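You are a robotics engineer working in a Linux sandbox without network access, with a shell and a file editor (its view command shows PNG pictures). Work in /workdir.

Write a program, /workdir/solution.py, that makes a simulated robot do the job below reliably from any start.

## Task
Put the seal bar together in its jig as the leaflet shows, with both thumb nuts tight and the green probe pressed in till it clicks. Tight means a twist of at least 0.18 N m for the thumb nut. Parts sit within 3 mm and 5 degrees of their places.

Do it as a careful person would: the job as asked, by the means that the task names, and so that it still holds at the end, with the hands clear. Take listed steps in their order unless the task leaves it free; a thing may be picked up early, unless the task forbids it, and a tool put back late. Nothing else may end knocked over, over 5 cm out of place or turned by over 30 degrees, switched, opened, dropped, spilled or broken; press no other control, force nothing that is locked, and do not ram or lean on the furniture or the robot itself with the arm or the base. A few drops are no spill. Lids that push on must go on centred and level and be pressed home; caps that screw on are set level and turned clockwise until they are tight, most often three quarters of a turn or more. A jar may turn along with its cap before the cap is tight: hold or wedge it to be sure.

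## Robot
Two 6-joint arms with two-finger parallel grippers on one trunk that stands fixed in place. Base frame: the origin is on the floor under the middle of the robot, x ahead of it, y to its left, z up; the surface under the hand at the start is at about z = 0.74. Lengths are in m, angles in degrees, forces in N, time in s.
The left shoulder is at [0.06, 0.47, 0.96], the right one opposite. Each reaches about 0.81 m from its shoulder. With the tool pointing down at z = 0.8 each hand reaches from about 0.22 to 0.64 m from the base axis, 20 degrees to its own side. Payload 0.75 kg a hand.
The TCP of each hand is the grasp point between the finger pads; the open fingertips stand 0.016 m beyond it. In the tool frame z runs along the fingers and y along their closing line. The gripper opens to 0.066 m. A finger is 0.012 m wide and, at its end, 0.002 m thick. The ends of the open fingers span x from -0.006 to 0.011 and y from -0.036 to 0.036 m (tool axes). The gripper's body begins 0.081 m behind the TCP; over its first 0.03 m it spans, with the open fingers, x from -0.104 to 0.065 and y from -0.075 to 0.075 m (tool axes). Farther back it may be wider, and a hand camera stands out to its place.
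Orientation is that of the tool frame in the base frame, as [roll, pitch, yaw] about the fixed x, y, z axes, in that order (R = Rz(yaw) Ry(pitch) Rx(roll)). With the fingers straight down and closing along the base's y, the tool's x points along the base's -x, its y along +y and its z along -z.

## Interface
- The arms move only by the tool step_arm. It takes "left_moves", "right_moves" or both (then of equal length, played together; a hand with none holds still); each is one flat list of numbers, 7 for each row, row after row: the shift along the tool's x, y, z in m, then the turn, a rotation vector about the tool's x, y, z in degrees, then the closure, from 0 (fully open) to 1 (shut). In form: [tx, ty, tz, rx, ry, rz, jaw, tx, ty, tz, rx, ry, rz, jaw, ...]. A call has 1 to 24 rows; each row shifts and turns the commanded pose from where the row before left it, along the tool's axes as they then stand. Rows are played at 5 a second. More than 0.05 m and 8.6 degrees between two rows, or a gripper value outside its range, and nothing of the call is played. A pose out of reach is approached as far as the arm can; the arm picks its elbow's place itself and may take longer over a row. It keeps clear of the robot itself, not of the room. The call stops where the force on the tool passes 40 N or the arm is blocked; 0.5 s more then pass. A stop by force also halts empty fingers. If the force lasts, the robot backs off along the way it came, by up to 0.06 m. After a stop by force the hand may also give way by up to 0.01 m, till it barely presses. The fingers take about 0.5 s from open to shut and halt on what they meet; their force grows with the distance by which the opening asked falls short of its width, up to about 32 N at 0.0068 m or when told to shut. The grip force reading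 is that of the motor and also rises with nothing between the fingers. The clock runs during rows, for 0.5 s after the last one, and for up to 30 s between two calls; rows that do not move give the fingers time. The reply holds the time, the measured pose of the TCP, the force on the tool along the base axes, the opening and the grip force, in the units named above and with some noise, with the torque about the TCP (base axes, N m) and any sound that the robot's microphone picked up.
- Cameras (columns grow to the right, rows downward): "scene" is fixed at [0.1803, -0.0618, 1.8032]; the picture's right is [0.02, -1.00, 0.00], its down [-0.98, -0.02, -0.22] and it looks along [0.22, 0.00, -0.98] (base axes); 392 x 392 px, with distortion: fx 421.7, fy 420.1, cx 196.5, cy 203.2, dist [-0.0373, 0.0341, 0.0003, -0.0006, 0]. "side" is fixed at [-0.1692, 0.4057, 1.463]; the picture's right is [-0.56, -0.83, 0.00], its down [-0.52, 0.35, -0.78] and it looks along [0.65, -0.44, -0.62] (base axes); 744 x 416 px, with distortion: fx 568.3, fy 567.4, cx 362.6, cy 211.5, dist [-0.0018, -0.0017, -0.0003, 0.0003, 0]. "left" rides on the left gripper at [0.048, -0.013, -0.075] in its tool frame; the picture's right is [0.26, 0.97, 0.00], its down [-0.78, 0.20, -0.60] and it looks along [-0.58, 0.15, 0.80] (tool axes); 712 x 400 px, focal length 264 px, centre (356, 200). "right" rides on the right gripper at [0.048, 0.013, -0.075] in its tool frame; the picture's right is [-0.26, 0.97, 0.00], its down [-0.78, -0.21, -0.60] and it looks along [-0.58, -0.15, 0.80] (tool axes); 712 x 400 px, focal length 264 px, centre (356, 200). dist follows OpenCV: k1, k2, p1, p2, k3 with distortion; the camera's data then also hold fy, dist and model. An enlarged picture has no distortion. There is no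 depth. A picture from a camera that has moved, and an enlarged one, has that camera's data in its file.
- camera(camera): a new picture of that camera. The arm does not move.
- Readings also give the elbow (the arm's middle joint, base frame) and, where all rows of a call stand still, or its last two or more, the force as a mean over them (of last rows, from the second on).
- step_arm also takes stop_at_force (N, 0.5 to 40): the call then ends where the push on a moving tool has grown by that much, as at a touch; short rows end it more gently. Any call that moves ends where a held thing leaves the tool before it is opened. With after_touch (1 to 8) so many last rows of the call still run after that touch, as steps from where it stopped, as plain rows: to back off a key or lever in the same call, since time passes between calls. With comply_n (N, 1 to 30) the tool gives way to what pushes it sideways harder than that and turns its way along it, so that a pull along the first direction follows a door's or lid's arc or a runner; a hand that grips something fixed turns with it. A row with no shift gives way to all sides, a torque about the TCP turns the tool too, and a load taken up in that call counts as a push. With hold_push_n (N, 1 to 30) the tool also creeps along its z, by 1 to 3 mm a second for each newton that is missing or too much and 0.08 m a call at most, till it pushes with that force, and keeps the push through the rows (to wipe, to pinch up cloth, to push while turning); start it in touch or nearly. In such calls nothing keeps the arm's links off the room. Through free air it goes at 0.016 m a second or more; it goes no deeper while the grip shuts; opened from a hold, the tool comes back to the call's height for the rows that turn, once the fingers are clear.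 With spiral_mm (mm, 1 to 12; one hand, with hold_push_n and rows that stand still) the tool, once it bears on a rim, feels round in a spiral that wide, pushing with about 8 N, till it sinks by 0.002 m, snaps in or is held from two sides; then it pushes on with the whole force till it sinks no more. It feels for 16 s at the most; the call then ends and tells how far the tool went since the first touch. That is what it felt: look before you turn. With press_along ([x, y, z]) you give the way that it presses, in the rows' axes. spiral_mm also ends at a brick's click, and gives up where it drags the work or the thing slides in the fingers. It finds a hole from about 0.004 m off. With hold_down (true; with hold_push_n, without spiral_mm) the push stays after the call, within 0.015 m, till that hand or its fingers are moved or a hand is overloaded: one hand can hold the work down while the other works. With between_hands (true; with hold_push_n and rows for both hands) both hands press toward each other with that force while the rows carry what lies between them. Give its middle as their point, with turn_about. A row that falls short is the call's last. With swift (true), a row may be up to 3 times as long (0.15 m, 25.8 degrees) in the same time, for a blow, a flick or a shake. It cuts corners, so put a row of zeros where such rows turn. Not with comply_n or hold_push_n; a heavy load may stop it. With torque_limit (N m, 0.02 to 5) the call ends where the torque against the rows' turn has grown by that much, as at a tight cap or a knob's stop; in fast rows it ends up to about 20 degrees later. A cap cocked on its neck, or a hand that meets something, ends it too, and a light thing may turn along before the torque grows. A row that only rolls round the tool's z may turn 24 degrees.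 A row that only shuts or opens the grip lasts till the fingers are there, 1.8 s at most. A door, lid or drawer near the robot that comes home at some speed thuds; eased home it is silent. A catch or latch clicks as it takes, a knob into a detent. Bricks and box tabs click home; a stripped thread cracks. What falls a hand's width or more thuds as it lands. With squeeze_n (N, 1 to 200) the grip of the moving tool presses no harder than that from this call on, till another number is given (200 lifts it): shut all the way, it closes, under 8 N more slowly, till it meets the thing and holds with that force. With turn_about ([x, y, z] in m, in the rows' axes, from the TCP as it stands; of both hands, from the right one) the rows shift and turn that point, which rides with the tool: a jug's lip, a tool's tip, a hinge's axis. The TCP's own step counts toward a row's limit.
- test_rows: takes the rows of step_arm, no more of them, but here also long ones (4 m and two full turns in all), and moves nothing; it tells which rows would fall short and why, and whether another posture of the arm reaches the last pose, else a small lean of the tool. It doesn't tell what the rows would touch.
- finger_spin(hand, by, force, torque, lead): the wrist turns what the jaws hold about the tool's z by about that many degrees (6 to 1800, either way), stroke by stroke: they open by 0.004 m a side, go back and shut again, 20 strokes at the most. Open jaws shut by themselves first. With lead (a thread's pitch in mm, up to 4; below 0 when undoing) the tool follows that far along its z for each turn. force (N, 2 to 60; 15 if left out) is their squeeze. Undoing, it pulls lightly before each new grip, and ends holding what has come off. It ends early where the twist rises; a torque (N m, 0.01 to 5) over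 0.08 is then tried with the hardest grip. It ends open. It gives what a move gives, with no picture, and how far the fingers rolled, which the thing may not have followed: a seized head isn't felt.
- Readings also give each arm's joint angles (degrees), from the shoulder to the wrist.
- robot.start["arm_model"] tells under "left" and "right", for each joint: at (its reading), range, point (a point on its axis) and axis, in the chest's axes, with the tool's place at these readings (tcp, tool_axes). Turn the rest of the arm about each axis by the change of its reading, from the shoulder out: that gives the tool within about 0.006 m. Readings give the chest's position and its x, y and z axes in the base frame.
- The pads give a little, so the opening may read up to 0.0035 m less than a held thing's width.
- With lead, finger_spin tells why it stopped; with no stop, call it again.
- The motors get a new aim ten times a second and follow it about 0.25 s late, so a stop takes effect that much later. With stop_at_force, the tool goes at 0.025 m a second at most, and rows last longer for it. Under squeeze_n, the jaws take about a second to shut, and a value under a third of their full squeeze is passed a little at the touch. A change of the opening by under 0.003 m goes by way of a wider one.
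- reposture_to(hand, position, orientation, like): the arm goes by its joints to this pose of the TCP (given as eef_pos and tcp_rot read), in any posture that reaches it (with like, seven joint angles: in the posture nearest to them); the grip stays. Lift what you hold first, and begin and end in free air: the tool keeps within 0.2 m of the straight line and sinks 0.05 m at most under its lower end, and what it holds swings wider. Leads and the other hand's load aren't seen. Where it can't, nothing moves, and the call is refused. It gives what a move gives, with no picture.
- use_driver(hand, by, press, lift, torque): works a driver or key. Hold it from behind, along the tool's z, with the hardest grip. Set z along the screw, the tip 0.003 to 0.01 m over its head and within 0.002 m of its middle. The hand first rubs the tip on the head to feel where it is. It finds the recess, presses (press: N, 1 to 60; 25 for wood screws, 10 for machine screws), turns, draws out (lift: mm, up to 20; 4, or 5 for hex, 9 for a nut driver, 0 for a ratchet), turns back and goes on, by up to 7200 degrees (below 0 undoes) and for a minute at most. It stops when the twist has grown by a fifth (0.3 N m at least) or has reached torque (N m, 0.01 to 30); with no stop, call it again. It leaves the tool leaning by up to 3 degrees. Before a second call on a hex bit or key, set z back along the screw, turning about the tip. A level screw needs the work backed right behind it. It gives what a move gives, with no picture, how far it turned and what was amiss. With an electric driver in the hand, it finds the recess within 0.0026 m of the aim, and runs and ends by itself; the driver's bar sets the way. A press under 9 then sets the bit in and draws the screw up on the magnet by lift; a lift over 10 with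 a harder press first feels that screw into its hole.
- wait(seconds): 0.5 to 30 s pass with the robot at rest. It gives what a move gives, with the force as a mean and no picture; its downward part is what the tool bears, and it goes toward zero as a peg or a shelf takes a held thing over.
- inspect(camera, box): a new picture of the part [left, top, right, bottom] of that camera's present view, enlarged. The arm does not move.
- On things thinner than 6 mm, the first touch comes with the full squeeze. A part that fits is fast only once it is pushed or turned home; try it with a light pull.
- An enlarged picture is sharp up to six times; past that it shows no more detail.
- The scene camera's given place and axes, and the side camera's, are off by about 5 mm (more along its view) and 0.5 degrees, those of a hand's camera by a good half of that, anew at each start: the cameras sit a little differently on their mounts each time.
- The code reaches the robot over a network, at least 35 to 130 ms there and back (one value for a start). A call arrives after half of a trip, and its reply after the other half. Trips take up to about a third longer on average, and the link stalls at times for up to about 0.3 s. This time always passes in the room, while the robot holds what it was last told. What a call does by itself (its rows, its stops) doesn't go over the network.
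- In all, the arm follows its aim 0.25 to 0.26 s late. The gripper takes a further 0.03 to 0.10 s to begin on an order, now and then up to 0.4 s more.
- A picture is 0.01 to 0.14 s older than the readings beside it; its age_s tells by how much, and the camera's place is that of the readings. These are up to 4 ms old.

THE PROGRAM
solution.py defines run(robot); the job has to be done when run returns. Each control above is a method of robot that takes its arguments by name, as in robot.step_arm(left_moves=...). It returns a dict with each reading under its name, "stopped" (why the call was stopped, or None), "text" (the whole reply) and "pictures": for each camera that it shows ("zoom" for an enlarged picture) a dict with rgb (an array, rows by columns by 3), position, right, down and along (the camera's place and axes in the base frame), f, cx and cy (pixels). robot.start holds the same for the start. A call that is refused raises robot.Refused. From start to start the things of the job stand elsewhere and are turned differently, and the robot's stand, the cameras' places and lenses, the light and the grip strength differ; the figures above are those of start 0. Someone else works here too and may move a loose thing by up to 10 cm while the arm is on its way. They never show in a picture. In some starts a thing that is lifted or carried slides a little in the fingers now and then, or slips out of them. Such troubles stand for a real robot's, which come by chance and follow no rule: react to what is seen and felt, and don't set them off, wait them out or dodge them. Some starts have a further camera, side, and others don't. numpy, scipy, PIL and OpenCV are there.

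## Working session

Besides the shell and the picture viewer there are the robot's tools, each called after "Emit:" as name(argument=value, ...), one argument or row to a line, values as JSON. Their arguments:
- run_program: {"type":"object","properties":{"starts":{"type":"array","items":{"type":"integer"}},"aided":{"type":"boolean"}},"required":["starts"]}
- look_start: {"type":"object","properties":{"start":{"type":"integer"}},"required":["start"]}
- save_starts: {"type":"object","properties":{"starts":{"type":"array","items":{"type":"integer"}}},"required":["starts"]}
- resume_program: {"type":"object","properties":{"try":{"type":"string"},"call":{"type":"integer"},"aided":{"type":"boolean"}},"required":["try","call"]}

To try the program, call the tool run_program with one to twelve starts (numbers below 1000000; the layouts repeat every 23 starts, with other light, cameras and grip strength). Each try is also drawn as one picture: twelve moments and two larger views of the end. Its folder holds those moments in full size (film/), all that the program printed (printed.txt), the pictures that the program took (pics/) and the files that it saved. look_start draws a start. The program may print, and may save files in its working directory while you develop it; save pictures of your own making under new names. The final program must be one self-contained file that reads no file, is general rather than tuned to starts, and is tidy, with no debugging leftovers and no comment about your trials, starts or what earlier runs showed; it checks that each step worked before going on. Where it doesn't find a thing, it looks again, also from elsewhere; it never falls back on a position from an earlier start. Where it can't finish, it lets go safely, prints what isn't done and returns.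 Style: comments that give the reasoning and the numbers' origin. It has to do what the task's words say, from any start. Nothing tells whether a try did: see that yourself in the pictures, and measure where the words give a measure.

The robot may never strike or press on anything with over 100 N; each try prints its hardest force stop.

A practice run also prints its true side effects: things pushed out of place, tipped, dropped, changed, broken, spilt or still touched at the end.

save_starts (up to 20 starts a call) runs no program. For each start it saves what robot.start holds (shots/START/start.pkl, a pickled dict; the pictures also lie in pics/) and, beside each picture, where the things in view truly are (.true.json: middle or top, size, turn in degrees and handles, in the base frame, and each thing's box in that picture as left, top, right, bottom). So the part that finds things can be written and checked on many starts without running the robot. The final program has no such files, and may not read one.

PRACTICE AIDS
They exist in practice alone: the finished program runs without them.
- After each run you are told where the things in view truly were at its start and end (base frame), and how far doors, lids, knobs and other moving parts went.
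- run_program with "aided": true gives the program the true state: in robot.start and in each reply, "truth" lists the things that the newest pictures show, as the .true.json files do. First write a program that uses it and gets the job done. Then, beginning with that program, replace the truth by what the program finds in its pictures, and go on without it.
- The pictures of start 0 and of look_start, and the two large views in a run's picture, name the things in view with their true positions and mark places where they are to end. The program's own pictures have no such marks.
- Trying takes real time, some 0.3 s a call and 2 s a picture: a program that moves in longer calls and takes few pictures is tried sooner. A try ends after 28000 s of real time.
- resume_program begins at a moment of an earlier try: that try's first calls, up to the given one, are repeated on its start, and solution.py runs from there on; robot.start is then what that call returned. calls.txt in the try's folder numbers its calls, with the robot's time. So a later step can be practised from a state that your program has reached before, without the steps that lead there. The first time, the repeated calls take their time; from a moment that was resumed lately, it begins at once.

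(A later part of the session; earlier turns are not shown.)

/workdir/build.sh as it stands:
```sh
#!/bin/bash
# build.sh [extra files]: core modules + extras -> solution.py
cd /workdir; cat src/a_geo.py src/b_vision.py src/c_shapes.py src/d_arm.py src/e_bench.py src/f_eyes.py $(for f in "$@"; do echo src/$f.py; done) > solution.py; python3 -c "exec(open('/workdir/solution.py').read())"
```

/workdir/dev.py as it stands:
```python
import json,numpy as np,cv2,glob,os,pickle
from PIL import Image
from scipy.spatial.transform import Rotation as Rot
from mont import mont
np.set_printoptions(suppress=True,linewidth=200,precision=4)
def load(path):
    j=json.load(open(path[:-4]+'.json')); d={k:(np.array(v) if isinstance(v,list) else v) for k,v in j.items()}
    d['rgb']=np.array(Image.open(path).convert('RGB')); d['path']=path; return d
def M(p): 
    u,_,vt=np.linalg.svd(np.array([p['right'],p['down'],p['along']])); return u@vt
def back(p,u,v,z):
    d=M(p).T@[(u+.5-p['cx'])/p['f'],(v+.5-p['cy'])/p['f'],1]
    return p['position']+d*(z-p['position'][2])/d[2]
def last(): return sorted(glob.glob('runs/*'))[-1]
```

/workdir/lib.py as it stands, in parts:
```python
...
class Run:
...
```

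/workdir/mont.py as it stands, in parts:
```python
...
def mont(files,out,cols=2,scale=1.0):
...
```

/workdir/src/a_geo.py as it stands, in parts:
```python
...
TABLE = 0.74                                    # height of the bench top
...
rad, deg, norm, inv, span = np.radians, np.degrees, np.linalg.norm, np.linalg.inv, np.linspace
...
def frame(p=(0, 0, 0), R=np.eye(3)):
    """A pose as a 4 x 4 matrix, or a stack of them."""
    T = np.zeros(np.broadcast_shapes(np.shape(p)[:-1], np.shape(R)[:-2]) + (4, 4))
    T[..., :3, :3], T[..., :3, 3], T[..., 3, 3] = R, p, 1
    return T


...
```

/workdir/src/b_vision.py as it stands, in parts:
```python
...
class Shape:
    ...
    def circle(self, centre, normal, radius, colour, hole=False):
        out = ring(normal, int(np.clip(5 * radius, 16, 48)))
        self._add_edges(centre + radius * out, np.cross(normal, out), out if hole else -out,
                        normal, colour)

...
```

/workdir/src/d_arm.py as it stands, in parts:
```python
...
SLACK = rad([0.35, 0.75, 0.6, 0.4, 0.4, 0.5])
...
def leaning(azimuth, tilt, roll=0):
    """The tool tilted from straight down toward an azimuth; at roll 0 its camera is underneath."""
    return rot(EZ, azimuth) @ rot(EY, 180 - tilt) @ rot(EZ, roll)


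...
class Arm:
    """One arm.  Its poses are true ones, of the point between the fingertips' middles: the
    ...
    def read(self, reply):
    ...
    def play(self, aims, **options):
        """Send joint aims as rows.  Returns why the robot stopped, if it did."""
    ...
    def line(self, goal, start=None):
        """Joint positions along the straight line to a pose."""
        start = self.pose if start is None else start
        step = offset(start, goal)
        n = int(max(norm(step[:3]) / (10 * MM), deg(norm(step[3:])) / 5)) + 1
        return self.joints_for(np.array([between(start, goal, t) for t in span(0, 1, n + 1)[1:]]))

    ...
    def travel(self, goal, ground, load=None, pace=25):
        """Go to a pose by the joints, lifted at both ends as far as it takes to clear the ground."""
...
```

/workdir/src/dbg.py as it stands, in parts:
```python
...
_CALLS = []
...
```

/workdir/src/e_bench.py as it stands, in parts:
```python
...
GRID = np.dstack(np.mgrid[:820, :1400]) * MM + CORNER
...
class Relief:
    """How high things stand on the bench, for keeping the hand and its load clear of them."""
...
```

View /workdir/v/a.png

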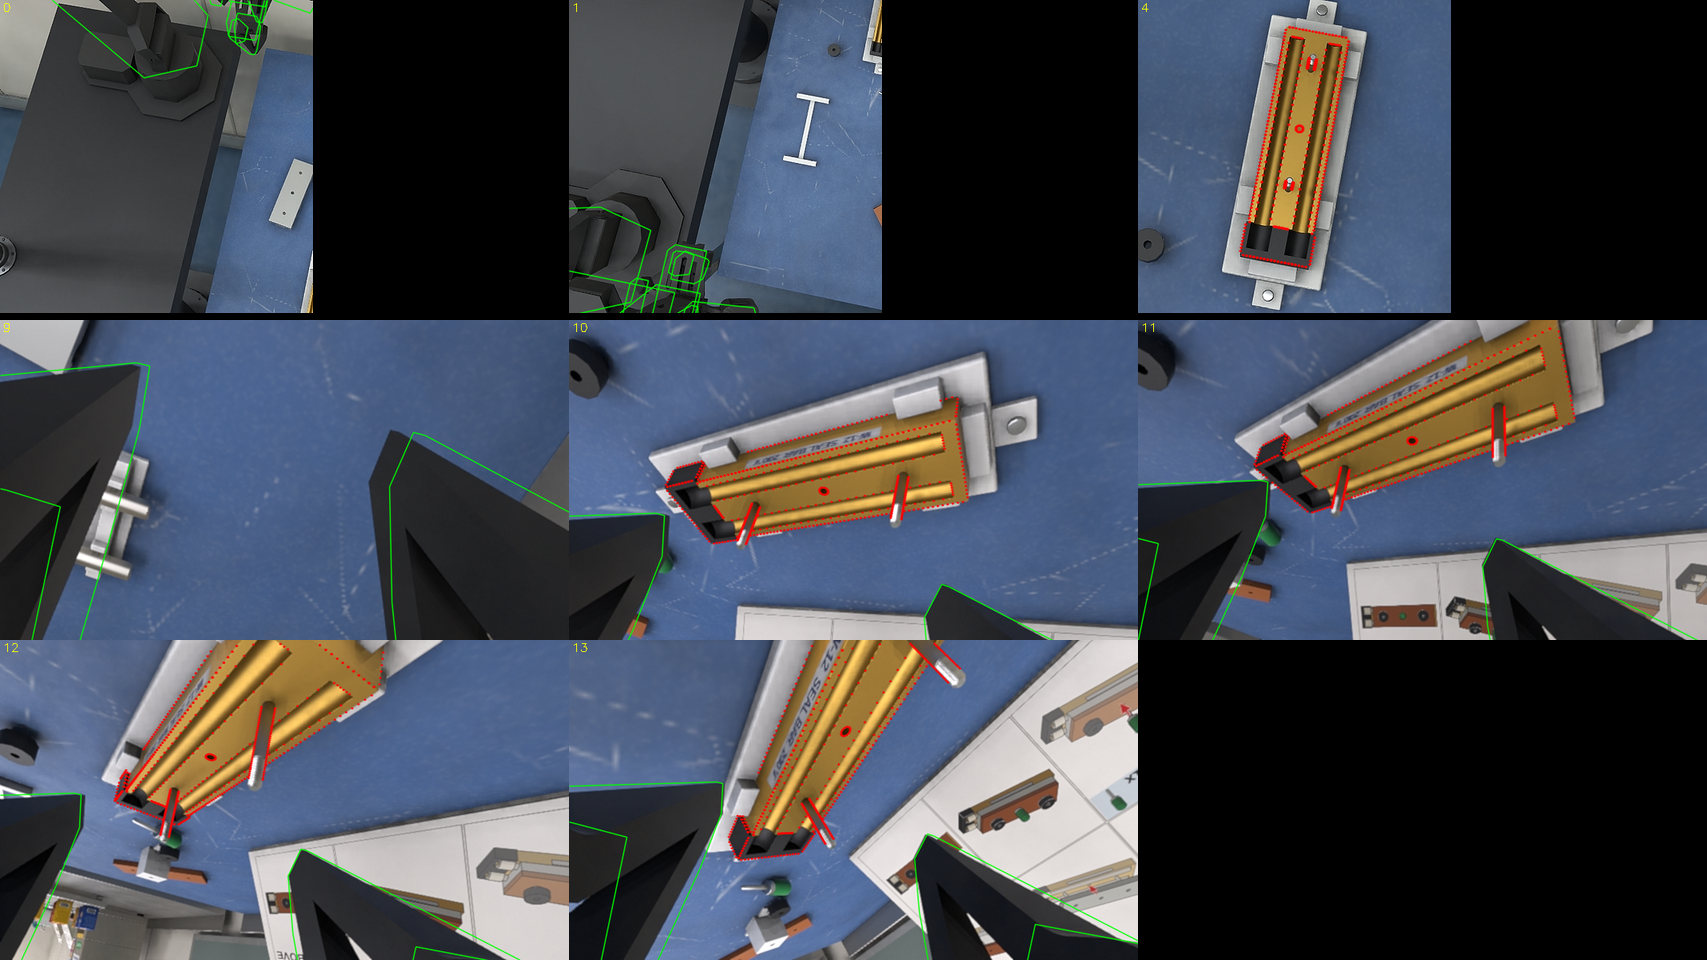

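Emit:
run_program(
  starts=[0,1,16],
  aided=true,
)

```text
start 0: the program ran to its end; ended at 374 s after 183 calls; force stops 0; side effects: none; picture: runs/008_start0/film.png
truly, at the start (base frame, m): cartridge heater middle [0.519, 0.24, 0.76], turned -90.0 degrees; cartridge heater middle [0.573, 0.24, 0.76], turned -90.0 degrees; heater clamp middle [0.365, 0.161, 0.748], turned 90.0 degrees; insulating plate middle [0.452, -0.414, 0.752], turned 1.0 degrees; thumb nut middle [0.601, -0.049, 0.749], turned 179.0 degrees; thumb nut middle [0.355, -0.15, 0.749], turned 122.0 degrees; temperature probe middle [0.501, -0.273, 0.749], turned 144.0 degrees; seal bar middle [0.525, -0.05, 0.778], turned -90.0 degrees
truly, at the end (base frame, m): cartridge heater middle [0.519, 0.24, 0.76], turned -90.0 degrees; cartridge heater middle [0.573, 0.24, 0.76], turned -90.0 degrees; heater clamp middle [0.365, 0.161, 0.748], turned 90.0 degrees; insulating plate middle [0.379, -0.449, 0.745], turned 0.0 degrees; thumb nut middle [0.601, -0.049, 0.749], turned 179.0 degrees; thumb nut middle [0.355, -0.15, 0.749], turned 122.0 degrees; temperature probe middle [0.501, -0.273, 0.749], turned 144.0 degrees
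  0.    ] [(2.0, 0.19), (1.3, 0.25), (1.8, 0.56), (3.8, 0.37), (0.9, 0.32)] [[-0.32, -1.36, -0.14, -0.76, -0.27, -0.65], [0.16, 0.14, 0.85, 0.02, 0.13, 0.52]]
servo [0.   0.   0.01] [(2.0, 0.5), (2.2, 0.67), (2.5, 1.15), (1.2, 0.93), (0.4, 0.45)] [[-0.37, -1.15, -0.44, -0.22, -0.47, -0.4], [0.06, 0.43, 0.85, 0.18, 0.04, 0.1]]
servo [0.02 0.02 0.  ] [(2.2, 0.48), (1.8, 0.56), (1.0, 0.4), (3.4, 0.44), (3.5, 0.76)] [[-0.36, -1.17, -0.82, -0.18, -0.23, -0.35], [0.14, 0.41, 0.15, 0.22, 0.17, 0.47]]
view insulating plate3 33 {'name': 'insulating plate', 'centre': [0.452, -0.414, 0.752], 'size': [0.16, 0.054, 0.01], 'yaw': 1.0, 'tilt': 15, 'foot_top_z': [0.74, 0.763]}
view insulating plate3 34 {'name': 'insulating plate', 'centre': [0.452, -0.414, 0.752], 'size': [0.16, 0.054, 0.01], 'yaw': 1.0, 'tilt': 15, 'foot_top_z': [0.74, 0.763]}
view insulating plate3 35 {'name': 'insulating plate', 'centre': [0.452, -0.414, 0.752], 'size': [0.16, 0.054, 0.01], 'yaw': 1.0, 'tilt': 15, 'foot_top_z': [0.74, 0.763]}
view thumb nut4 36 {'name': 'thumb nut', 'centre': [0.601, -0.049, 0.749], 'size': [0.028, 0.028, 0.019], 'yaw': 179.0, 'tilt': 0, 'foot_top_z': [0.74, 0.759]}
view thumb nut4 37 {'name': 'thumb nut', 'centre': [0.601, -0.049, 0.749], 'size': [0.028, 0.028, 0.019], 'yaw': 179.0, 'tilt': 0, 'foot_top_z': [0.74, 0.759]}
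view thumb nut4 38 {'name': 'thumb nut', 'centre': [0.601, -0.049, 0.749], 'size': [0.028, 0.028, 0.019], 'yaw': 179.0, 'tilt': 0, 'foot_top_z': [0.74, 0.759]}
view thumb nut5 39 {'name': 'thumb nut', 'centre': [0.355, -0.15, 0.749], 'size': [0.028, 0.028, 0.019], 'yaw': 122.0, 'tilt': 0, 'foot_top_z': [0.74, 0.759]}
view thumb nut5 40 {'name': 'thumb nut', 'centre': [0.355, -0.15, 0.749], 'size': [0.028, 0.028, 0.019], 'yaw': 122.0, 'tilt': 0, 'foot_top_z': [0.74, 0.759]}
view thumb nut5 41 {'name': 'thumb nut', 'centre': [0.355, -0.15, 0.749], 'size': [0.028, 0.028, 0.019], 'yaw': 122.0, 'tilt': 0, 'foot_top_z': [0.74, 0.759]}
view temperature probe6 42 {'name': 'temperature probe', 'centre': [0.501, -0.273, 0.749], 'size': [0.018, 0.018, 0.066], 'yaw': 144.0, 'tilt': 90, 'foot_top_z': [0.74, 0.758]}
view temperature probe6 43 {'name': 'temperature probe', 'centre': [0.501, -0.273, 0.749], 'size': [0.018, 0.018, 0.066], 'yaw': 144.0, 'tilt': 90, 'foot_top_z': [0.74, 0.758]}
view temperature probe6 44 {'name': 'temperature probe', 'centre': [0.501, -0.273, 0.749], 'size': [0.018, 0.018, 0.066], 'yaw': 144.0, 'tilt': 90, 'foot_top_z': [0.74, 0.758]}

start 1: the program ran to its end; ended at 348 s after 180 calls; force stops 0; side effects: none; picture: runs/008_start1/film.png
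truly, at the start (base frame, m): cartridge heater middle [0.569, 0.29, 0.76], turned -90.0 degrees; cartridge heater middle [0.623, 0.29, 0.76], turned -90.0 degrees; heater clamp middle [0.443, 0.107, 0.748], turned 111.0 degrees; insulating plate middle [0.441, -0.333, 0.754], turned -106.0 degrees; thumb nut middle [0.411, -0.133, 0.749], turned -170.0 degrees; thumb nut middle [0.563, -0.249, 0.749], turned -174.0 degrees; temperature probe middle [0.492, -0.113, 0.749], turned -143.0 degrees; seal bar middle [0.575, 0.0, 0.778], turned -90.0 degrees
truly, at the end (base frame, m): cartridge heater middle [0.569, 0.29, 0.76], turned -90.0 degrees; cartridge heater middle [0.623, 0.29, 0.76], turned -90.0 degrees; heater clamp middle [0.443, 0.107, 0.748], turned 111.0 degrees; insulating plate middle [0.441, -0.333, 0.754], turned -106.0 degrees; thumb nut middle [0.411, -0.133, 0.749], turned -170.0 degrees; thumb nut middle [0.563, -0.249, 0.749], turned -174.0 degrees; temperature probe middle [0.492, -0.113, 0.749], turned -143.0 degrees
.1, 0.04), (0.9, 0.11), (3.4, 0.64), (3.5, 0.85)] [[-0.31, -1.72, 0.36, -0.91, -0.71, -0.07], [0.36, -0.09, 0.99, -0.51, -0.31, 0.55]]
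servo [0.   0.   0.01] [(1.0, 0.57), (0.5, 0.06), (1.1, 0.28), (1.4, 0.28), (1.2, 0.25)] [[-0.31, -1.76, 0.27, -0.7, -0.74, 0.29], [0.36, -0.09, 1.0, -0.25, -0.27, 0.79]]
servo [0.02 0.02 0.  ] [(0.8, 0.37), (2.7, 0.59), (2.3, 0.84), (1.7, 0.28), (3.8, 0.54)] [[-0.24, -1.78, 0.61, -0.75, -1.05, 0.03], [0.45, -0.27, 1.7, -0.23, -0.31, 0.66]]
view insulating plate3 33 {'name': 'insulating plate', 'centre': [0.441, -0.333, 0.754], 'size': [0.16, 0.054, 0.01], 'yaw': -106.0, 'tilt': 4, 'foot_top_z': [0.743, 0.766]}
view insulating plate3 34 {'name': 'insulating plate', 'centre': [0.441, -0.333, 0.754], 'size': [0.16, 0.054, 0.01], 'yaw': -106.0, 'tilt': 4, 'foot_top_z': [0.743, 0.766]}
view insulating plate3 35 {'name': 'insulating plate', 'centre': [0.441, -0.333, 0.754], 'size': [0.16, 0.054, 0.01], 'yaw': -106.0, 'tilt': 4, 'foot_top_z': [0.743, 0.766]}
view thumb nut4 36 {'name': 'thumb nut', 'centre': [0.411, -0.133, 0.749], 'size': [0.028, 0.028, 0.019], 'yaw': -170.0, 'tilt': 0, 'foot_top_z': [0.74, 0.759]}
view thumb nut4 37 {'name': 'thumb nut', 'centre': [0.411, -0.133, 0.749], 'size': [0.028, 0.028, 0.019], 'yaw': -170.0, 'tilt': 0, 'foot_top_z': [0.74, 0.759]}
view thumb nut4 38 {'name': 'thumb nut', 'centre': [0.411, -0.133, 0.749], 'size': [0.028, 0.028, 0.019], 'yaw': -170.0, 'tilt': 0, 'foot_top_z': [0.74, 0.759]}
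view thumb nut5 39 {'name': 'thumb nut', 'centre': [0.563, -0.249, 0.749], 'size': [0.028, 0.028, 0.019], 'yaw': -174.0, 'tilt': 0, 'foot_top_z': [0.74, 0.759]}
view thumb nut5 40 {'name': 'thumb nut', 'centre': [0.563, -0.249, 0.749], 'size': [0.028, 0.028, 0.019], 'yaw': -174.0, 'tilt': 0, 'foot_top_z': [0.74, 0.759]}
view thumb nut5 41 {'name': 'thumb nut', 'centre': [0.563, -0.249, 0.749], 'size': [0.028, 0.028, 0.019], 'yaw': -174.0, 'tilt': 0, 'foot_top_z': [0.74, 0.759]}
view temperature probe6 42 {'name': 'temperature probe', 'centre': [0.492, -0.113, 0.749], 'size': [0.018, 0.018, 0.066], 'yaw': -143.0, 'tilt': 90, 'foot_top_z': [0.74, 0.758]}
view temperature probe6 43 {'name': 'temperature probe', 'centre': [0.492, -0.113, 0.749], 'size': [0.018, 0.018, 0.066], 'yaw': -143.0, 'tilt': 90, 'foot_top_z': [0.74, 0.758]}
view temperature probe6 44 {'name': 'temperature probe', 'centre': [0.492, -0.113, 0.749], 'size': [0.018, 0.018, 0.066], 'yaw': -143.0, 'tilt': 90, 'foot_top_z': [0.74, 0.758]}

start 16: the program crashed; ended at 163 s after 90 calls; force stops 0; side effects: none; picture: runs/008_start16/film.png
truly, at the start (base frame, m): cartridge heater middle [0.469, 0.34, 0.76], turned -90.0 degrees; cartridge heater middle [0.523, 0.34, 0.76], turned -90.0 degrees; heater clamp middle [0.363, 0.286, 0.748], turned -100.0 degrees; insulating plate middle [0.594, -0.333, 0.745], turned -141.0 degrees; thumb nut middle [0.369, -0.054, 0.749], turned 130.0 degrees; thumb nut middle [0.552, -0.191, 0.749], turned -13.0 degrees; temperature probe middle [0.512, -0.133, 0.749], turned 73.0 degrees; seal bar middle [0.475, 0.05, 0.778], turned -90.0 degrees; leaflet middle [0.754, 0.082, 0.873], turned -101.0 degrees; parts bin middle [0.775, 0.51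, 0.802], turned -87.0 degrees
truly, at the end (base frame, m): cartridge heater middle [0.469, 0.34, 0.76], turned -90.0 degrees; cartridge heater middle [0.523, 0.34, 0.76], turned -90.0 degrees; heater clamp middle [0.363, 0.286, 0.748], turned -100.0 degrees; insulating plate middle [0.594, -0.333, 0.745], turned -141.0 degrees; thumb nut middle [0.369, -0.054, 0.749], turned 130.0 degrees; thumb nut middle [0.552, -0.191, 0.749], turned -13.0 degrees; temperature probe middle [0.512, -0.133, 0.749], turned 73.0 degrees; seal bar middle [0.475, 0.05, 0.778], turned -90.0 degrees
]
servo [0.02 0.02 0.  ] [(1.7, 0.21), (1.9, 0.5), (1.9, 0.5), (4.5, 0.72), (1.1, 0.18)] [[-0.39, -1.42, 0.04, -1.09, -0.47, 0.11], [0.21, 0.09, 0.64, -0.69, -0.07, 0.61]]
view cartridge heater0 17 {'name': 'cartridge heater', 'centre': [0.469, 0.34, 0.76], 'size': [0.182, 0.017, 0.017], 'yaw': -90.0, 'tilt': 11, 'foot_top_z': [0.75, 0.77]}
view cartridge heater0 18 {'name': 'cartridge heater', 'centre': [0.469, 0.34, 0.76], 'size': [0.182, 0.017, 0.017], 'yaw': -90.0, 'tilt': 11, 'foot_top_z': [0.75, 0.77]}
view cartridge heater0 19 {'name': 'cartridge heater', 'centre': [0.469, 0.34, 0.76], 'size': [0.182, 0.017, 0.017], 'yaw': -90.0, 'tilt': 11, 'foot_top_z': [0.75, 0.77]}
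view cartridge heater1 20 {'name': 'cartridge heater', 'centre': [0.523, 0.34, 0.76], 'size': [0.182, 0.017, 0.017], 'yaw': -90.0, 'tilt': 11, 'foot_top_z': [0.75, 0.77]}
view cartridge heater1 21 {'name': 'cartridge heater', 'centre': [0.523, 0.34, 0.76], 'size': [0.182, 0.017, 0.017], 'yaw': -90.0, 'tilt': 11, 'foot_top_z': [0.75, 0.77]}
view cartridge heater1 22 {'name': 'cartridge heater', 'centre': [0.523, 0.34, 0.76], 'size': [0.182, 0.017, 0.017], 'yaw': -90.0, 'tilt': 11, 'foot_top_z': [0.75, 0.77]}
view heater clamp2 23 {'name': 'heater clamp', 'centre': [0.363, 0.286, 0.748], 'size': [0.16, 0.054, 0.016], 'yaw': -100.0, 'tilt': 0, 'foot_top_z': [0.74, 0.756]}
view heater clamp2 24 {'name': 'heater clamp', 'centre': [0.363, 0.286, 0.748], 'size': [0.16, 0.054, 0.016], 'yaw': -100.0, 'tilt': 0, 'foot_top_z': [0.74, 0.756]}
view heater clamp2 25 {'name': 'heater clamp', 'centre': [0.363, 0.286, 0.748], 'size': [0.16, 0.054, 0.016], 'yaw': -100.0, 'tilt': 0, 'foot_top_z': [0.74, 0.756]}
Traceback (most recent call last):
  File "solution.py", line 1023, in run
    try: _run0(robot)
         ~~~~~^^^^^^^
  File "solution.py", line 985, in run
    park(a, ground)
    ~~~~^^^^^^^^^^^
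  File "solution.py", line 955, in <lambda>
    park = lambda a, g: a.travel(frame((.27, -.47 * a.side, 1.03), leaning(0, 0)), g, pace=35)
                        ~~~~~~~~^^^^^^^^^^^^^^^^^^^^^^^^^^^^^^^^^^^^^^^^^^^^^^^^^^^^^^^^^^^^^^
  File "solution.py", line 766, in travel
    raise Trouble("no clear way for the " + self.name + " hand")
<run_path>.Trouble: no clear way for the left hand
```

```bash
cd /workdir && grep -v "^view" runs/008_start1/printed.txt | cut -c1-170 | head -50; cat > t2.py <<'E'
from lib import *
import sys
r=Run(sys.argv[1]); a,b=map(int,sys.argv[2:4])
for i,c in list(enumerate(r.calls))[a:b]:
    print(i,c['name'][0],c['n'],'aim-q0',deg(c['aim']-c['q0']).round(2),'moved',deg(c['q']-c['q0']).round(2),'lag',deg(c['aim']-c['q']).round(2))
E
python3 t2.py 008_start1 10 50
```

```text
   fit BAR [('scene', 4)] 397 0.87 moved [-0.4  1.4  0. ] [ 0.  -0.   0.4] sd [0.  0.1 0.  0.  0.  0. ]
   fit BAR [('scene', 4)] 396 0.86 moved [ 0.1 -0.2  2.5] [ 0.  -0.2  0. ] sd [3.  3.9 0.9 0.2 0.2 0. ]
bar [0.5826 0.0107 0.74  ] 0.35448789104989153
tips True [ 0.0415 -0.0093 -0.0711]
   fit BAR [('left', 10)] 496 0.83 moved [-4.2  4.3 -2.4] [ 0.1  0.2 -0.2] sd [0.3 0.3 0.4 0.1 0.1 0.1]
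left True [-0.1  0.1 -0.3  0.3 -0.  -0.4] [-0.3 -0.1  0.1  1.8 -2.9  0.1]
   fit BAR [('left', 11)] 493 0.84 moved [ 0.3 -0.2  0.2] [-0.1  0.  -0. ] sd [0.2 0.2 0.3 0.1 0.1 0.1]
left True [-0.1  0.1 -0.4  0.3 -0.  -0.5] [-0.3 -0.1  0.   1.7 -2.7  0.3]
   fit BAR [('left', 12)] 487 0.83 moved [-0.3 -0.2  2.1] [0.2 0.1 0.2] sd [0.1 0.1 0.2 0.1 0.1 0. ]
left True [-0.2  0.6 -1.   0.5  0.1 -0.6] [ 1.  -0.2 -0.9  1.6 -1.6  0. ]
   fit BAR [('left', 13)] 327 0.74 moved [-1.7  0.  -1.6] [ 0.1 -0.   0.1] sd [0.2 0.3 0.3 0.1 0.1 0.1]
left True [-0.1  0.2 -0.7  0.6  0.1 -0.7] [ 2.2  0.2 -0.3  2.5 -3.6  0.3]
   fit BAR [('left', 14)] 425 0.96 moved [-1.6  1.7 -1.2] [ 0.2 -0.3  0.4] sd [0.2 0.2 0.2 0.1 0.1 0. ]
left True [-0.4  0.1 -0.5  0.6  0.1 -0.8] [ 3.4 -0.3 -0.9  6.  -3.2  0.4]
no clear way for the left hand
   fit BAR [('left', 15)] 346 0.78 moved [0.3 0.4 0.4] [-0.1 -0.3 -0. ] sd [0.3 0.3 0.3 0.1 0.2 0.1]
left True [-0.4  0.1 -0.4  0.5  0.1 -0.7] [ 3.5 -0.4 -1.1  6.2 -3.5  0.6]
servo [0. 0. 0.] [(2.1, 0.61), (1.7, 0.36), (2.9, 0.87), (0.9, 0.38), (1.3, 0.24)] [[-0.28, -1.59, 0.22, 0.12, -1.24, -0.68], [0.55, 0.02, 1.09, 0.52, -0.49, 0.14]]
servo [0.005 0.    0.   ] [(4.3, 0.31), (0.6, 0.19), (2.6, 0.28), (1.4, 0.42), (3.0, 0.59)] [[-0.31, -1.62, 0.0, 0.2, -0.3, -0.98], [0.04, 0.17, 0.7, 0.76, 0.1, -0.14]]
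servo [ 0.     0.    -0.008] [(0.9, 0.49), (3.0, 0.47), (0.4, 0.54), (3.5, 0.6), (2.7, 0.7)] [[-0.27, -1.61, -0.08, -0.28, -0.72, -0.6], [0.21, 0.09, 0.78, 0.12, -0.32, -
servo [ 0.    -0.003  0.   ] [(2.7, 0.71), (3.0, 0.74), (0.8, 0.4), (1.3, 0.47), (1.2, 0.34)] [[-0.29, -1.61, -0.26, 0.06, -0.41, -0.25], [0.23, 0.08, 1.05, 0.46, -0.01, 
servo [-0.0015  0.0015  0.    ] [(2.6, 0.59), (1.6, 0.33), (1.9, 0.29), (3.1, 0.81), (2.0, 0.55)] [[-0.29, -1.58, -0.24, 0.28, -0.71, -0.35], [0.23, 0.07, 0.58, 0.68, -0.
servo [0.   0.   0.01] [(3.7, 0.75), (3.0, 0.19), (1.5, 0.59), (2.2, 0.51), (0.7, 0.2)] [[-0.24, -1.56, 0.19, -0.13, -0.6, -0.22], [0.12, 0.03, 0.79, 0.29, -0.2, 0.4]]
servo [0.02 0.02 0.  ] [(1.9, 0.34), (0.7, 0.3), (1.8, 0.25), (1.9, 0.2), (1.4, 0.22)] [[-0.23, -1.74, 0.24, 0.06, -0.87, -0.48], [0.35, -0.06, 1.16, 0.46, -0.32, 0.13]]
tips True [ 0.0491  0.014  -0.0758]
   fit BAR [('right', 26)] 216 0.37 moved [  8.    4.8 -16.8] [-0.1  0.2 -2.2] sd [0.4 0.8 0.8 0.2 0.2 0.1]
right False [0. 0. 0. 0. 0. 0.] [0. 0. 0. 0. 0. 0.]
   fit BAR [('right', 27)] 197 0.34 moved [-0.1  0.3 -6.3] [-5.3  2.  -5.6] sd [0.4 0.4 0.5 0.1 0.2 0.1]
right False [0. 0. 0. 0. 0. 0.] [0. 0. 0. 0. 0. 0.]
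   fit BAR [('right', 28)] 219 0.39 moved [-9.6 14.7 -5.2] [ 1.2  4.9 -0.4] sd [0.2 0.3 0.5 0.1 0.2 0.1]
right False [0. 0. 0. 0. 0. 0.] [0. 0. 0. 0. 0. 0.]
   fit BAR [('right', 29)] 249 0.58 moved [-5.1  0.7  3.8] [ 2.3  5.4 -0.7] sd [0.2 0.5 0.3 0.2 0.1 0.2]
right False [0. 0. 0. 0. 0. 0.] [0. 0. 0. 0. 0. 0.]
   fit BAR [('right', 30)] 262 0.85 moved [-8.1  0.5 -6.5] [-0.5  1.5 -1.8] sd [0.8 0.4 0.5 0.2 0.5 0.1]
right True [-0.3 -0.2 -0.5  0.8  0.1 -2.7] [-0.3  0.2  0.   3.8 -1.6 -0.1]
   fit BAR [('right', 31)] 407 0.92 moved [-6.2  3.   0.6] [0.  0.6 0.3] sd [0.2 0.2 0.2 0.1 0.1 0. ]
right True [-0.5 -0.1 -0.3  0.5 -0.3 -2.8] [ 3.2  1.   0.   2.6 -2.8 -0.2]
   fit BAR [('right', 32)] 339 0.75 moved [2.5 0.1 1.7] [ 0.1 -0.5 -0.2] sd [0.3 0.2 0.4 0.1 0.2 0.1]
right True [-0.7 -0.  -0.1  0.9 -0.4 -3.4] [ 3.3  1.3 -0.5  1.9 -1.3  0.4]
servo [0. 0. 0.] [(2.8, 0.28), (1.1, 0.26), (4.2, 0.8), (1.4, 0.33), (2.6, 0.39)] [[-0.47, -1.76, 0.48, -0.93, -0.6, -0.02], [0.34, -0.15, 1.08, -0.53, -0.2, 0.75]]
servo [0.005 0.    0.   ] [(4.2, 0.51), (2.0, 0.22), (1.4, 0.23), (4.2, 0.96), (3.6, 0.62)] [[-0.28, -1.6, 0.16, -0.87, -0.76, 0.22], [0.33, 0.02, 0.76, -0.47, -0.36, 0.7
servo [ 0.     0.    -0.008] [(2.1, 0.56), (1.8, 0.55), (1.9, 0.64), (1.0, 0.33), (1.5, 0.39)] [[-0.34, -1.61, 0.26, -0.72, -0.53, -0.0], [0.35, -0.03, 0.86, -0.24, -0.13
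servo [ 0.    -0.003  0.   ] [(0.8, 0.33), (0.8, 0.59), (0.8, 0.09), (2.5, 0.15), (2.2, 0.39)] [[-0.34, -1.92, -0.04, -0.92, -0.63, -0.07], [0.37, -0.02, 0.97, -0.34, -0.
servo [-0.0015  0.0015  0.    ] [(3.4, 0.62), (1.1, 0.04), (0.9, 0.11), (3.4, 0.64), (3.5, 0.85)] [[-0.31, -1.72, 0.36, -0.91, -0.71, -0.07], [0.36, -0.09, 0.99, -0.51, -
servo [0.   0.   0.01] [(1.0, 0.57), (0.5, 0.06), (1.1, 0.28), (1.4, 0.28), (1.2, 0.25)] [[-0.31, -1.76, 0.27, -0.7, -0.74, 0.29], [0.36, -0.09, 1.0, -0.25, -0.27, 0.79]]
servo [0.02 0.02 0.  ] [(0.8, 0.37), (2.7, 0.59), (2.3, 0.84), (1.7, 0.28), (3.8, 0.54)] [[-0.24, -1.78, 0.61, -0.75, -1.05, 0.03], [0.45, -0.27, 1.7, -0.23, -0.31, 0.66]
10 l 17 aim-q0 [-18.86  -0.58  -4.03  64.81   2.36 -45.84] moved [-18.51   0.31  -4.11  65.42   2.8  -45.88] lag [-0.35 -0.88  0.08 -0.61 -0.45  0.04]
11 l 2 aim-q0 [-0.55 -1.42  1.63 -0.41 -1.31 -0.33] moved [-0.18 -0.    0.86  0.32 -0.78 -0.69] lag [-0.37 -1.42  0.77 -0.73 -0.53  0.36]
12 l 2 aim-q0 [-0.03 -1.67 -0.43 -1.53  0.59  1.36] moved [-0.03 -0.18 -0.26 -0.8   0.98  1.12] lag [ 0.01 -1.49 -0.17 -0.73 -0.38  0.24]
13 l 2 aim-q0 [ 0.01 -0.63 -0.42  0.35 -1.04 -1.06] moved [ 0.02 -0.02 -0.49  1.03 -0.5  -0.86] lag [-0.01 -0.62  0.07 -0.68 -0.54 -0.2 ]
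14 l 2 aim-q0 [-0.01 -0.62  1.01 -1.43  0.1   0.36] moved [ 0.01  0.01  0.11 -0.34  0.54 -0.17] lag [-0.01 -0.62  0.9  -1.09 -0.44  0.53]
15 l 2 aim-q0 [-0.01 -0.62  1.04 -0.89 -1.13  0.75] moved [-0.   -0.03  0.2  -0.14 -0.21  0.28] lag [-0.01 -0.59  0.83 -0.75 -0.93  0.47]
16 l 2 aim-q0 [ 0.65  0.59 -0.52 -1.25 -0.68  0.97] moved [ 0.42  0.42 -0.29 -0.46 -0.1   0.83] lag [ 0.23  0.17 -0.24 -0.79 -0.58  0.14]
17 l 2 aim-q0 [-0.49 -1.6  -0.54 -0.09 -0.34 -0.69] moved [-0.23 -0.17 -0.47  0.4   0.39 -0.7 ] lag [-0.26 -1.43 -0.07 -0.49 -0.73  0.01]
18 l 2 aim-q0 [ 0.34  0.23  1.   -0.99 -1.41  0.88] moved [ 0.17  0.05  0.68 -0.43 -0.9   0.67] lag [ 0.18  0.18  0.32 -0.56 -0.52  0.21]
19 l 2 aim-q0 [-0.31 -0.61 -0.79  0.17  0.49 -0.59] moved [ 0.    0.08 -0.92  0.92  1.37 -0.79] lag [-0.32 -0.68  0.13 -0.75 -0.88  0.21]
20 l 2 aim-q0 [-0.42 -1.49  1.13 -1.75 -2.04  1.2 ] moved [-0.05 -0.05  0.31 -0.91 -1.56  1.  ] lag [-0.38 -1.43  0.82 -0.84 -0.48  0.2 ]
21 l 3 aim-q0 [-0.59  0.75  1.67  0.77 -0.81 -2.03] moved [-0.27  0.73  0.66  1.22 -0.06 -1.77] lag [-0.32  0.02  1.02 -0.45 -0.75 -0.26]
22 l 2 aim-q0 [ 0.24 -1.6   1.21 -0.66 -1.02  0.28] moved [-0.01 -0.12  0.51  0.08 -0.46 -0.13] lag [ 0.25 -1.48  0.69 -0.74 -0.56  0.4 ]
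23 l 2 aim-q0 [ 0.36 -1.52 -0.23 -0.94  0.1   0.57] moved [ 0.1  -0.04 -0.28 -0.1   0.77  0.31] lag [ 0.26 -1.48  0.05 -0.84 -0.67  0.26]
24 l 2 aim-q0 [-0.35 -0.74  0.01 -0.64 -1.66 -0.4 ] moved [-0.   -0.07 -0.    0.22 -1.16 -0.58] lag [-0.34 -0.67  0.01 -0.86 -0.5   0.18]
25 l 2 aim-q0 [-0.42  0.09 -0.09 -1.06  0.48  1.12] moved [ 0.01  0.15 -0.06 -0.31  0.95  0.69] lag [-0.44 -0.06 -0.02 -0.75 -0.47  0.43]
26 l 2 aim-q0 [-0.95  0.06 -0.36 -0.12 -0.94 -0.76] moved [-0.56  0.14 -0.18  0.69 -0.37 -1.01] lag [-0.39 -0.08 -0.18 -0.81 -0.57  0.25]
27 l 2 aim-q0 [ 0.36 -0.8  -0.34 -1.68  0.12  1.07] moved [ 0.13  0.02 -0.16 -0.7   0.28  0.71] lag [ 0.23 -0.82 -0.18 -0.98 -0.16  0.37]
28 l 2 aim-q0 [-0.43 -1.53  0.26 -0.34 -0.35 -0.52] moved [-0.24 -0.01 -0.    1.08  0.11 -1.42] lag [-0.2  -1.52  0.26 -1.42 -0.46  0.9 ]
29 l 2 aim-q0 [ 0.42 -1.6   0.26 -2.67 -0.67  2.44] moved [-0.02 -0.06  0.03 -1.28  0.01  1.42] lag [ 0.44 -1.54  0.23 -1.38 -0.68  1.02]
30 l 2 aim-q0 [ 0.71 -0.05 -0.21 -0.55 -0.84  0.14] moved [ 0.41  0.03 -0.07  0.29 -0.22 -0.  ] lag [ 0.3  -0.08 -0.14 -0.84 -0.61  0.14]
31 l 2 aim-q0 [-0.63 -2.07  1.68 -0.3  -0.78 -0.92] moved [-0.22 -0.37  0.9   0.71 -0.35 -1.19] lag [-0.41 -1.7   0.78 -1.01 -0.42  0.27]
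32 l 2 aim-q0 [-0.62 -1.86  0.87 -1.59  0.17  1.2 ] moved [-0.2  -0.37  0.18 -0.63  0.52  0.4 ] lag [-0.42 -1.49  0.7  -0.96 -0.35  0.8 ]
33 l 2 aim-q0 [-0.07  0.17 -0.23 -0.11 -1.07  0.05] moved [ 0.    0.24 -0.3   0.13 -0.17  0.11] lag [-0.07 -0.06  0.07 -0.24 -0.9  -0.07]
34 l 2 aim-q0 [-0.07 -1.52  0.9   0.08 -1.06 -0.4 ] moved [ 0.01 -0.02  0.02  0.61 -0.4  -0.03] lag [-0.08 -1.51  0.89 -0.54 -0.66 -0.37]
35 l 2 aim-q0 [-0.08 -0.82  1.13 -1.26 -0.01 -0.73] moved [-0.04 -0.02  0.53 -0.04  0.55 -0.92] lag [-0.04 -0.8   0.6  -1.22 -0.56  0.18]
36 l 3 aim-q0 [-0.61 -2.71 -0.52 -2.17  0.42  2.15] moved [-0.33 -1.24 -0.42 -1.13  0.91  1.4 ] lag [-0.28 -1.46 -0.1  -1.04 -0.49  0.75]
37 l 2 aim-q0 [ 0.44  0.03 -0.2  -0.36 -0.43  0.13] moved [ 0.21 -0.    0.01  0.35 -0.02 -0.07] lag [ 0.24  0.03 -0.2  -0.7  -0.41  0.2 ]
38 l 2 aim-q0 [-0.34  0.18 -0.35 -1.27 -0.28  0.5 ] moved [-0.04  0.36 -0.48 -0.26  0.19 -0.07] lag [-0.3  -0.18  0.13 -1.01 -0.47  0.57]
39 l 2 aim-q0 [-0.05 -1.73  1.11 -0.52 -1.07  0.84] moved [-0.01 -0.2   0.45  0.43 -0.72  0.65] lag [-0.05 -1.53  0.66 -0.96 -0.35  0.2 ]
40 l 2 aim-q0 [-0.05 -1.59 -0.01 -1.7   0.66 -0.86] moved [ 0.02 -0.06  0.05 -1.07  0.83 -0.88] lag [-0.06 -1.54 -0.05 -0.63 -0.17  0.02]
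41 l 4 aim-q0 [ 3.56 -2.35  1.96 -1.42 -2.57  4.84] moved [ 3.35 -0.95  1.22 -0.92 -2.01  4.39] lag [ 0.21 -1.4   0.73 -0.51 -0.56  0.45]
42 l 2 aim-q0 [-0.36  0.09  0.8   0.02 -0.36 -0.13] moved [-0.02 -0.01  0.49  1.11 -0.24 -0.77] lag [-0.34  0.1   0.31 -1.09 -0.11  0.64]
43 l 2 aim-q0 [-0.1   0.29 -0.71 -2.48  0.09  1.84] moved [-0.03  0.2  -0.37 -1.51  0.35  1.38] lag [-0.07  0.09 -0.34 -0.97 -0.26  0.45]
44 l 2 aim-q0 [-0.07 -1.46 -0.39 -0.05 -0.75 -0.73] moved [ 0.01  0.11 -0.6   0.87 -0.37 -1.01] lag [-0.08 -1.57  0.21 -0.92 -0.38  0.28]
45 l 2 aim-q0 [-0.08 -1.74  1.36 -1.67  0.29  1.11] moved [ 0.01 -0.32  0.72 -0.58  0.36  0.5 ] lag [-0.09 -1.42  0.64 -1.09 -0.07  0.61]
46 l 14 aim-q0 [  2.85 -11.56  37.56  49.88   8.3  -18.8 ] moved [  2.46 -10.82  36.75  49.41   8.8  -18.28] lag [ 0.39 -0.74  0.82  0.47 -0.5  -0.52]
47 l 69 aim-q0 [  55.4    -1.15    5.89 -155.33   -4.78  267.29] moved [  54.92   -1.83    5.09 -155.28   -4.78  266.52] lag [ 0.48  0.68  0.8  -0.04  0.    0.77]
48 l 21 aim-q0 [-26.86  -6.39  -8.65  83.69 -12.51 -18.27] moved [-26.88  -6.68  -9.45  83.87 -12.37 -18.59] lag [ 0.02  0.29  0.79 -0.19 -0.14  0.32]
49 l 37 aim-q0 [ -21.56   14.78   -4.82   70.22   15.57 -240.47] moved [ -21.23   14.27   -5.46   70.05   15.99 -239.82] lag [-0.33  0.51  0.64  0.18 -0.41 -0.65]
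```

```bash
cd /workdir && cat > src/x5.py <<'E'
def run(robot):
    a = Arm(robot, 'right')
    flat = Relief(np.full(GRID.shape[:2], TABLE, np.float32))
    a.travel(frame((.52, -.06, .90), leaning(80, 38, 0)), flat)
    c = a.aim.copy()
    for i in range(6): a.play(np.array([c] * (1 if i < 3 else 5)))
    for i in range(3): a.read(robot.wait(seconds=1)); _CALLS.append(dict(name='wait', q0=a.q, aim=c, q=a.q, n=0))
    amp = rad(np.array([.8, 1.4, 1.2, .9, .9, .9]))
    tri = np.r_[np.linspace(0, 1, 9)[1:], np.linspace(1, -1, 17)[1:], np.linspace(-1, 0, 9)[1:]]
    for t in tri: a.play(np.array([c + amp * t] * 2))
    for j in (1, 3, 4):
        for t in tri[::2]: a.play(np.array([c + amp * t * np.eye(6)[j]] * 2))
    # dying shake about the same aim from different sides
    rng = np.random.default_rng(0)
    for i in range(6):
        a.play(np.array([c + rad(rng.choice([-2, 2], 6))] * 3))
        a.play(np.array([c + SLACK * k for k in (1.6, 1.6, -1.45, -1.45, 1.3, 1.3, -1.15, -1.15, 1, 1, -.85, -.85, .7, .7, -.5, -.5, 0, 0)]))
E
./build.sh x5 dbg
```

```text
(no output)
```

Emit:
run_program(
  starts=[1,16],
  aided=true,
)

```text
start 1: the program ran to its end; ended at 136 s after 103 calls; force stops 0; side effects: none; picture: runs/009_start1/film.png
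truly, at the start (base frame, m): cartridge heater middle [0.569, 0.29, 0.76], turned -90.0 degrees; cartridge heater middle [0.623, 0.29, 0.76], turned -90.0 degrees; heater clamp middle [0.443, 0.107, 0.748], turned 111.0 degrees; insulating plate middle [0.441, -0.333, 0.754], turned -106.0 degrees; thumb nut middle [0.411, -0.133, 0.749], turned -170.0 degrees; thumb nut middle [0.563, -0.249, 0.749], turned -174.0 degrees; temperature probe middle [0.492, -0.113, 0.749], turned -143.0 degrees; seal bar middle [0.575, 0.0, 0.778], turned -90.0 degrees
truly, at the end (base frame, m): cartridge heater middle [0.569, 0.29, 0.76], turned -90.0 degrees; cartridge heater middle [0.623, 0.29, 0.76], turned -90.0 degrees; heater clamp middle [0.443, 0.107, 0.748], turned 111.0 degrees; insulating plate middle [0.441, -0.333, 0.754], turned -106.0 degrees; thumb nut middle [0.411, -0.133, 0.749], turned -170.0 degrees; thumb nut middle [0.563, -0.249, 0.749], turned -174.0 degrees; temperature probe middle [0.492, -0.113, 0.749], turned -143.0 degrees; seal bar middle [0.575, 0.0, 0.778], turned -90.0 degrees; leaflet middle [0.783, 0.015, 0.873], turned -96.0 degrees

start 16: the program ran to its end; ended at 127 s after 102 calls; force stops 0; side effects: none; picture: runs/009_start16/film.png
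truly, at the start (base frame, m): cartridge heater middle [0.469, 0.34, 0.76], turned -90.0 degrees; cartridge heater middle [0.523, 0.34, 0.76], turned -90.0 degrees; heater clamp middle [0.363, 0.286, 0.748], turned -100.0 degrees; insulating plate middle [0.594, -0.333, 0.745], turned -141.0 degrees; thumb nut middle [0.369, -0.054, 0.749], turned 130.0 degrees; thumb nut middle [0.552, -0.191, 0.749], turned -13.0 degrees; temperature probe middle [0.512, -0.133, 0.749], turned 73.0 degrees; seal bar middle [0.475, 0.05, 0.778], turned -90.0 degrees; leaflet middle [0.754, 0.082, 0.873], turned -101.0 degrees; parts bin middle [0.775, 0.51, 0.802], turned -87.0 degrees
truly, at the end (base frame, m): cartridge heater middle [0.469, 0.34, 0.76], turned -90.0 degrees; cartridge heater middle [0.523, 0.34, 0.76], turned -90.0 degrees; heater clamp middle [0.363, 0.286, 0.748], turned -100.0 degrees; insulating plate middle [0.594, -0.333, 0.745], turned -141.0 degrees; thumb nut middle [0.369, -0.054, 0.749], turned 130.0 degrees; thumb nut middle [0.552, -0.191, 0.749], turned -13.0 degrees; temperature probe middle [0.512, -0.133, 0.749], turned 73.0 degrees; seal bar middle [0.475, 0.05, 0.778], turned -90.0 degrees; leaflet middle [0.754, 0.082, 0.873], turned -101.0 degrees; parts bin middle [0.775, 0.51, 0.802], turned -87.0 degrees
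```

```bash
cd /workdir && python3 -c "import matplotlib; print(matplotlib.__version__)"; cat > t3.py <<'E'
from lib import *
ims=[]
for d in('009_start1/','009_start16/'):
    log,C=pickle.load(open('runs/'+d+'log.pkl','rb')); c=C[0]['aim']; print(deg(c))
    A=deg(np.array([x['aim']-c for x in C])); Q=deg(np.array([x['q']-c for x in C]))
    print(Q[:10].round(2)); print(Q[-11::2].round(2))
    for j in range(6):
        im=np.full((170,780,3),255,np.uint8)
        for y in(-1,-.5,0,.5,1): cv2.line(im,(0,int(85-y*45)),(780,int(85-y*45)),(220,220,220))
        for V,col in((A,(0,0,255)),(Q-Q[10:42].mean(0),(255,0,0))):
            P=np.c_[np.arange(len(V))*7.5,85-V[:,j]*45].astype(np.int32); cv2.polylines(im,[P],False,col,1,cv2.LINE_AA)
            for p in P: cv2.circle(im,tuple(p),2,col,-1)
        ims.append(im)
mont([ims[j+6*k] for j in range(6) for k in(0,1)],'v/a.png',2,1)
E
python3 t3.py
```

```text
[ 33.0163  41.1635  66.9246  36.2471  49.4418 -65.3194]
[[ 0.22 -0.25  0.45 -0.05  0.42  0.5 ]
 [ 0.2  -0.15  0.38  0.08  0.41  0.35]
 [ 0.2  -0.12  0.3   0.08  0.43  0.36]
 [ 0.19 -0.12  0.29  0.08  0.43  0.36]
 [ 0.16 -0.05  0.2   0.07  0.43  0.31]
 [ 0.15 -0.03  0.15  0.05  0.42  0.33]
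 [ 0.14 -0.02  0.13  0.08  0.4   0.31]
 [ 0.13 -0.03  0.1   0.07  0.45  0.32]
 [ 0.12 -0.02  0.09  0.08  0.46  0.31]
 [ 0.12 -0.01  0.08  0.08  0.41  0.31]]
[[-0.02  0.72 -0.21  0.38 -0.02  0.12]
 [ 0.08  0.96 -0.26  0.48  0.22  0.03]
 [ 0.02  0.84 -0.18  0.02  0.12  0.14]
 [ 0.    0.71 -0.33  0.2   0.14  0.04]
 [ 0.08  0.8  -0.53  0.39  0.37  0.04]
 [ 0.07  0.79 -0.24  0.39  0.13 -0.26]]
[ 33.0163  41.1635  68.1246  36.2471  49.4418 -65.3194]
[[ 0.25 -0.73  0.07  0.17 -0.04  0.43]
 [ 0.24 -0.72  0.16  0.24 -0.13  0.21]
 [ 0.23 -0.71  0.18  0.25 -0.14  0.23]
 [ 0.22 -0.69  0.19  0.26 -0.14  0.22]
 [ 0.22 -0.66  0.21  0.27 -0.11  0.2 ]
 [ 0.21 -0.65  0.27  0.24 -0.14  0.2 ]
 [ 0.22 -0.66  0.3   0.25 -0.15  0.23]
 [ 0.21 -0.63  0.32  0.27 -0.12  0.21]
 [ 0.17 -0.59  0.3   0.26 -0.12  0.19]
 [ 0.16 -0.58  0.35  0.26 -0.15  0.13]]
[[-0.06  0.19  0.27  0.5   0.17 -0.36]
 [-0.14  0.02  0.7   0.29  0.21 -0.43]
 [ 0.05  0.51  0.08  0.47  0.16 -0.38]
 [ 0.08  0.37  0.62  0.46 -0.18 -0.19]
 [-0.1   0.55  0.05  0.75  0.08 -0.56]
 [-0.2   0.15 -0.11  0.29  0.47 -0.34]]Traceback (most recent call last):
  File "<string>", line 1, in <module>
    import matplotlib; print(matplotlib.__version__)
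    ^^^^^^^^^^^^^^^^^
ModuleNotFoundError: No module named 'matplotlib'
```

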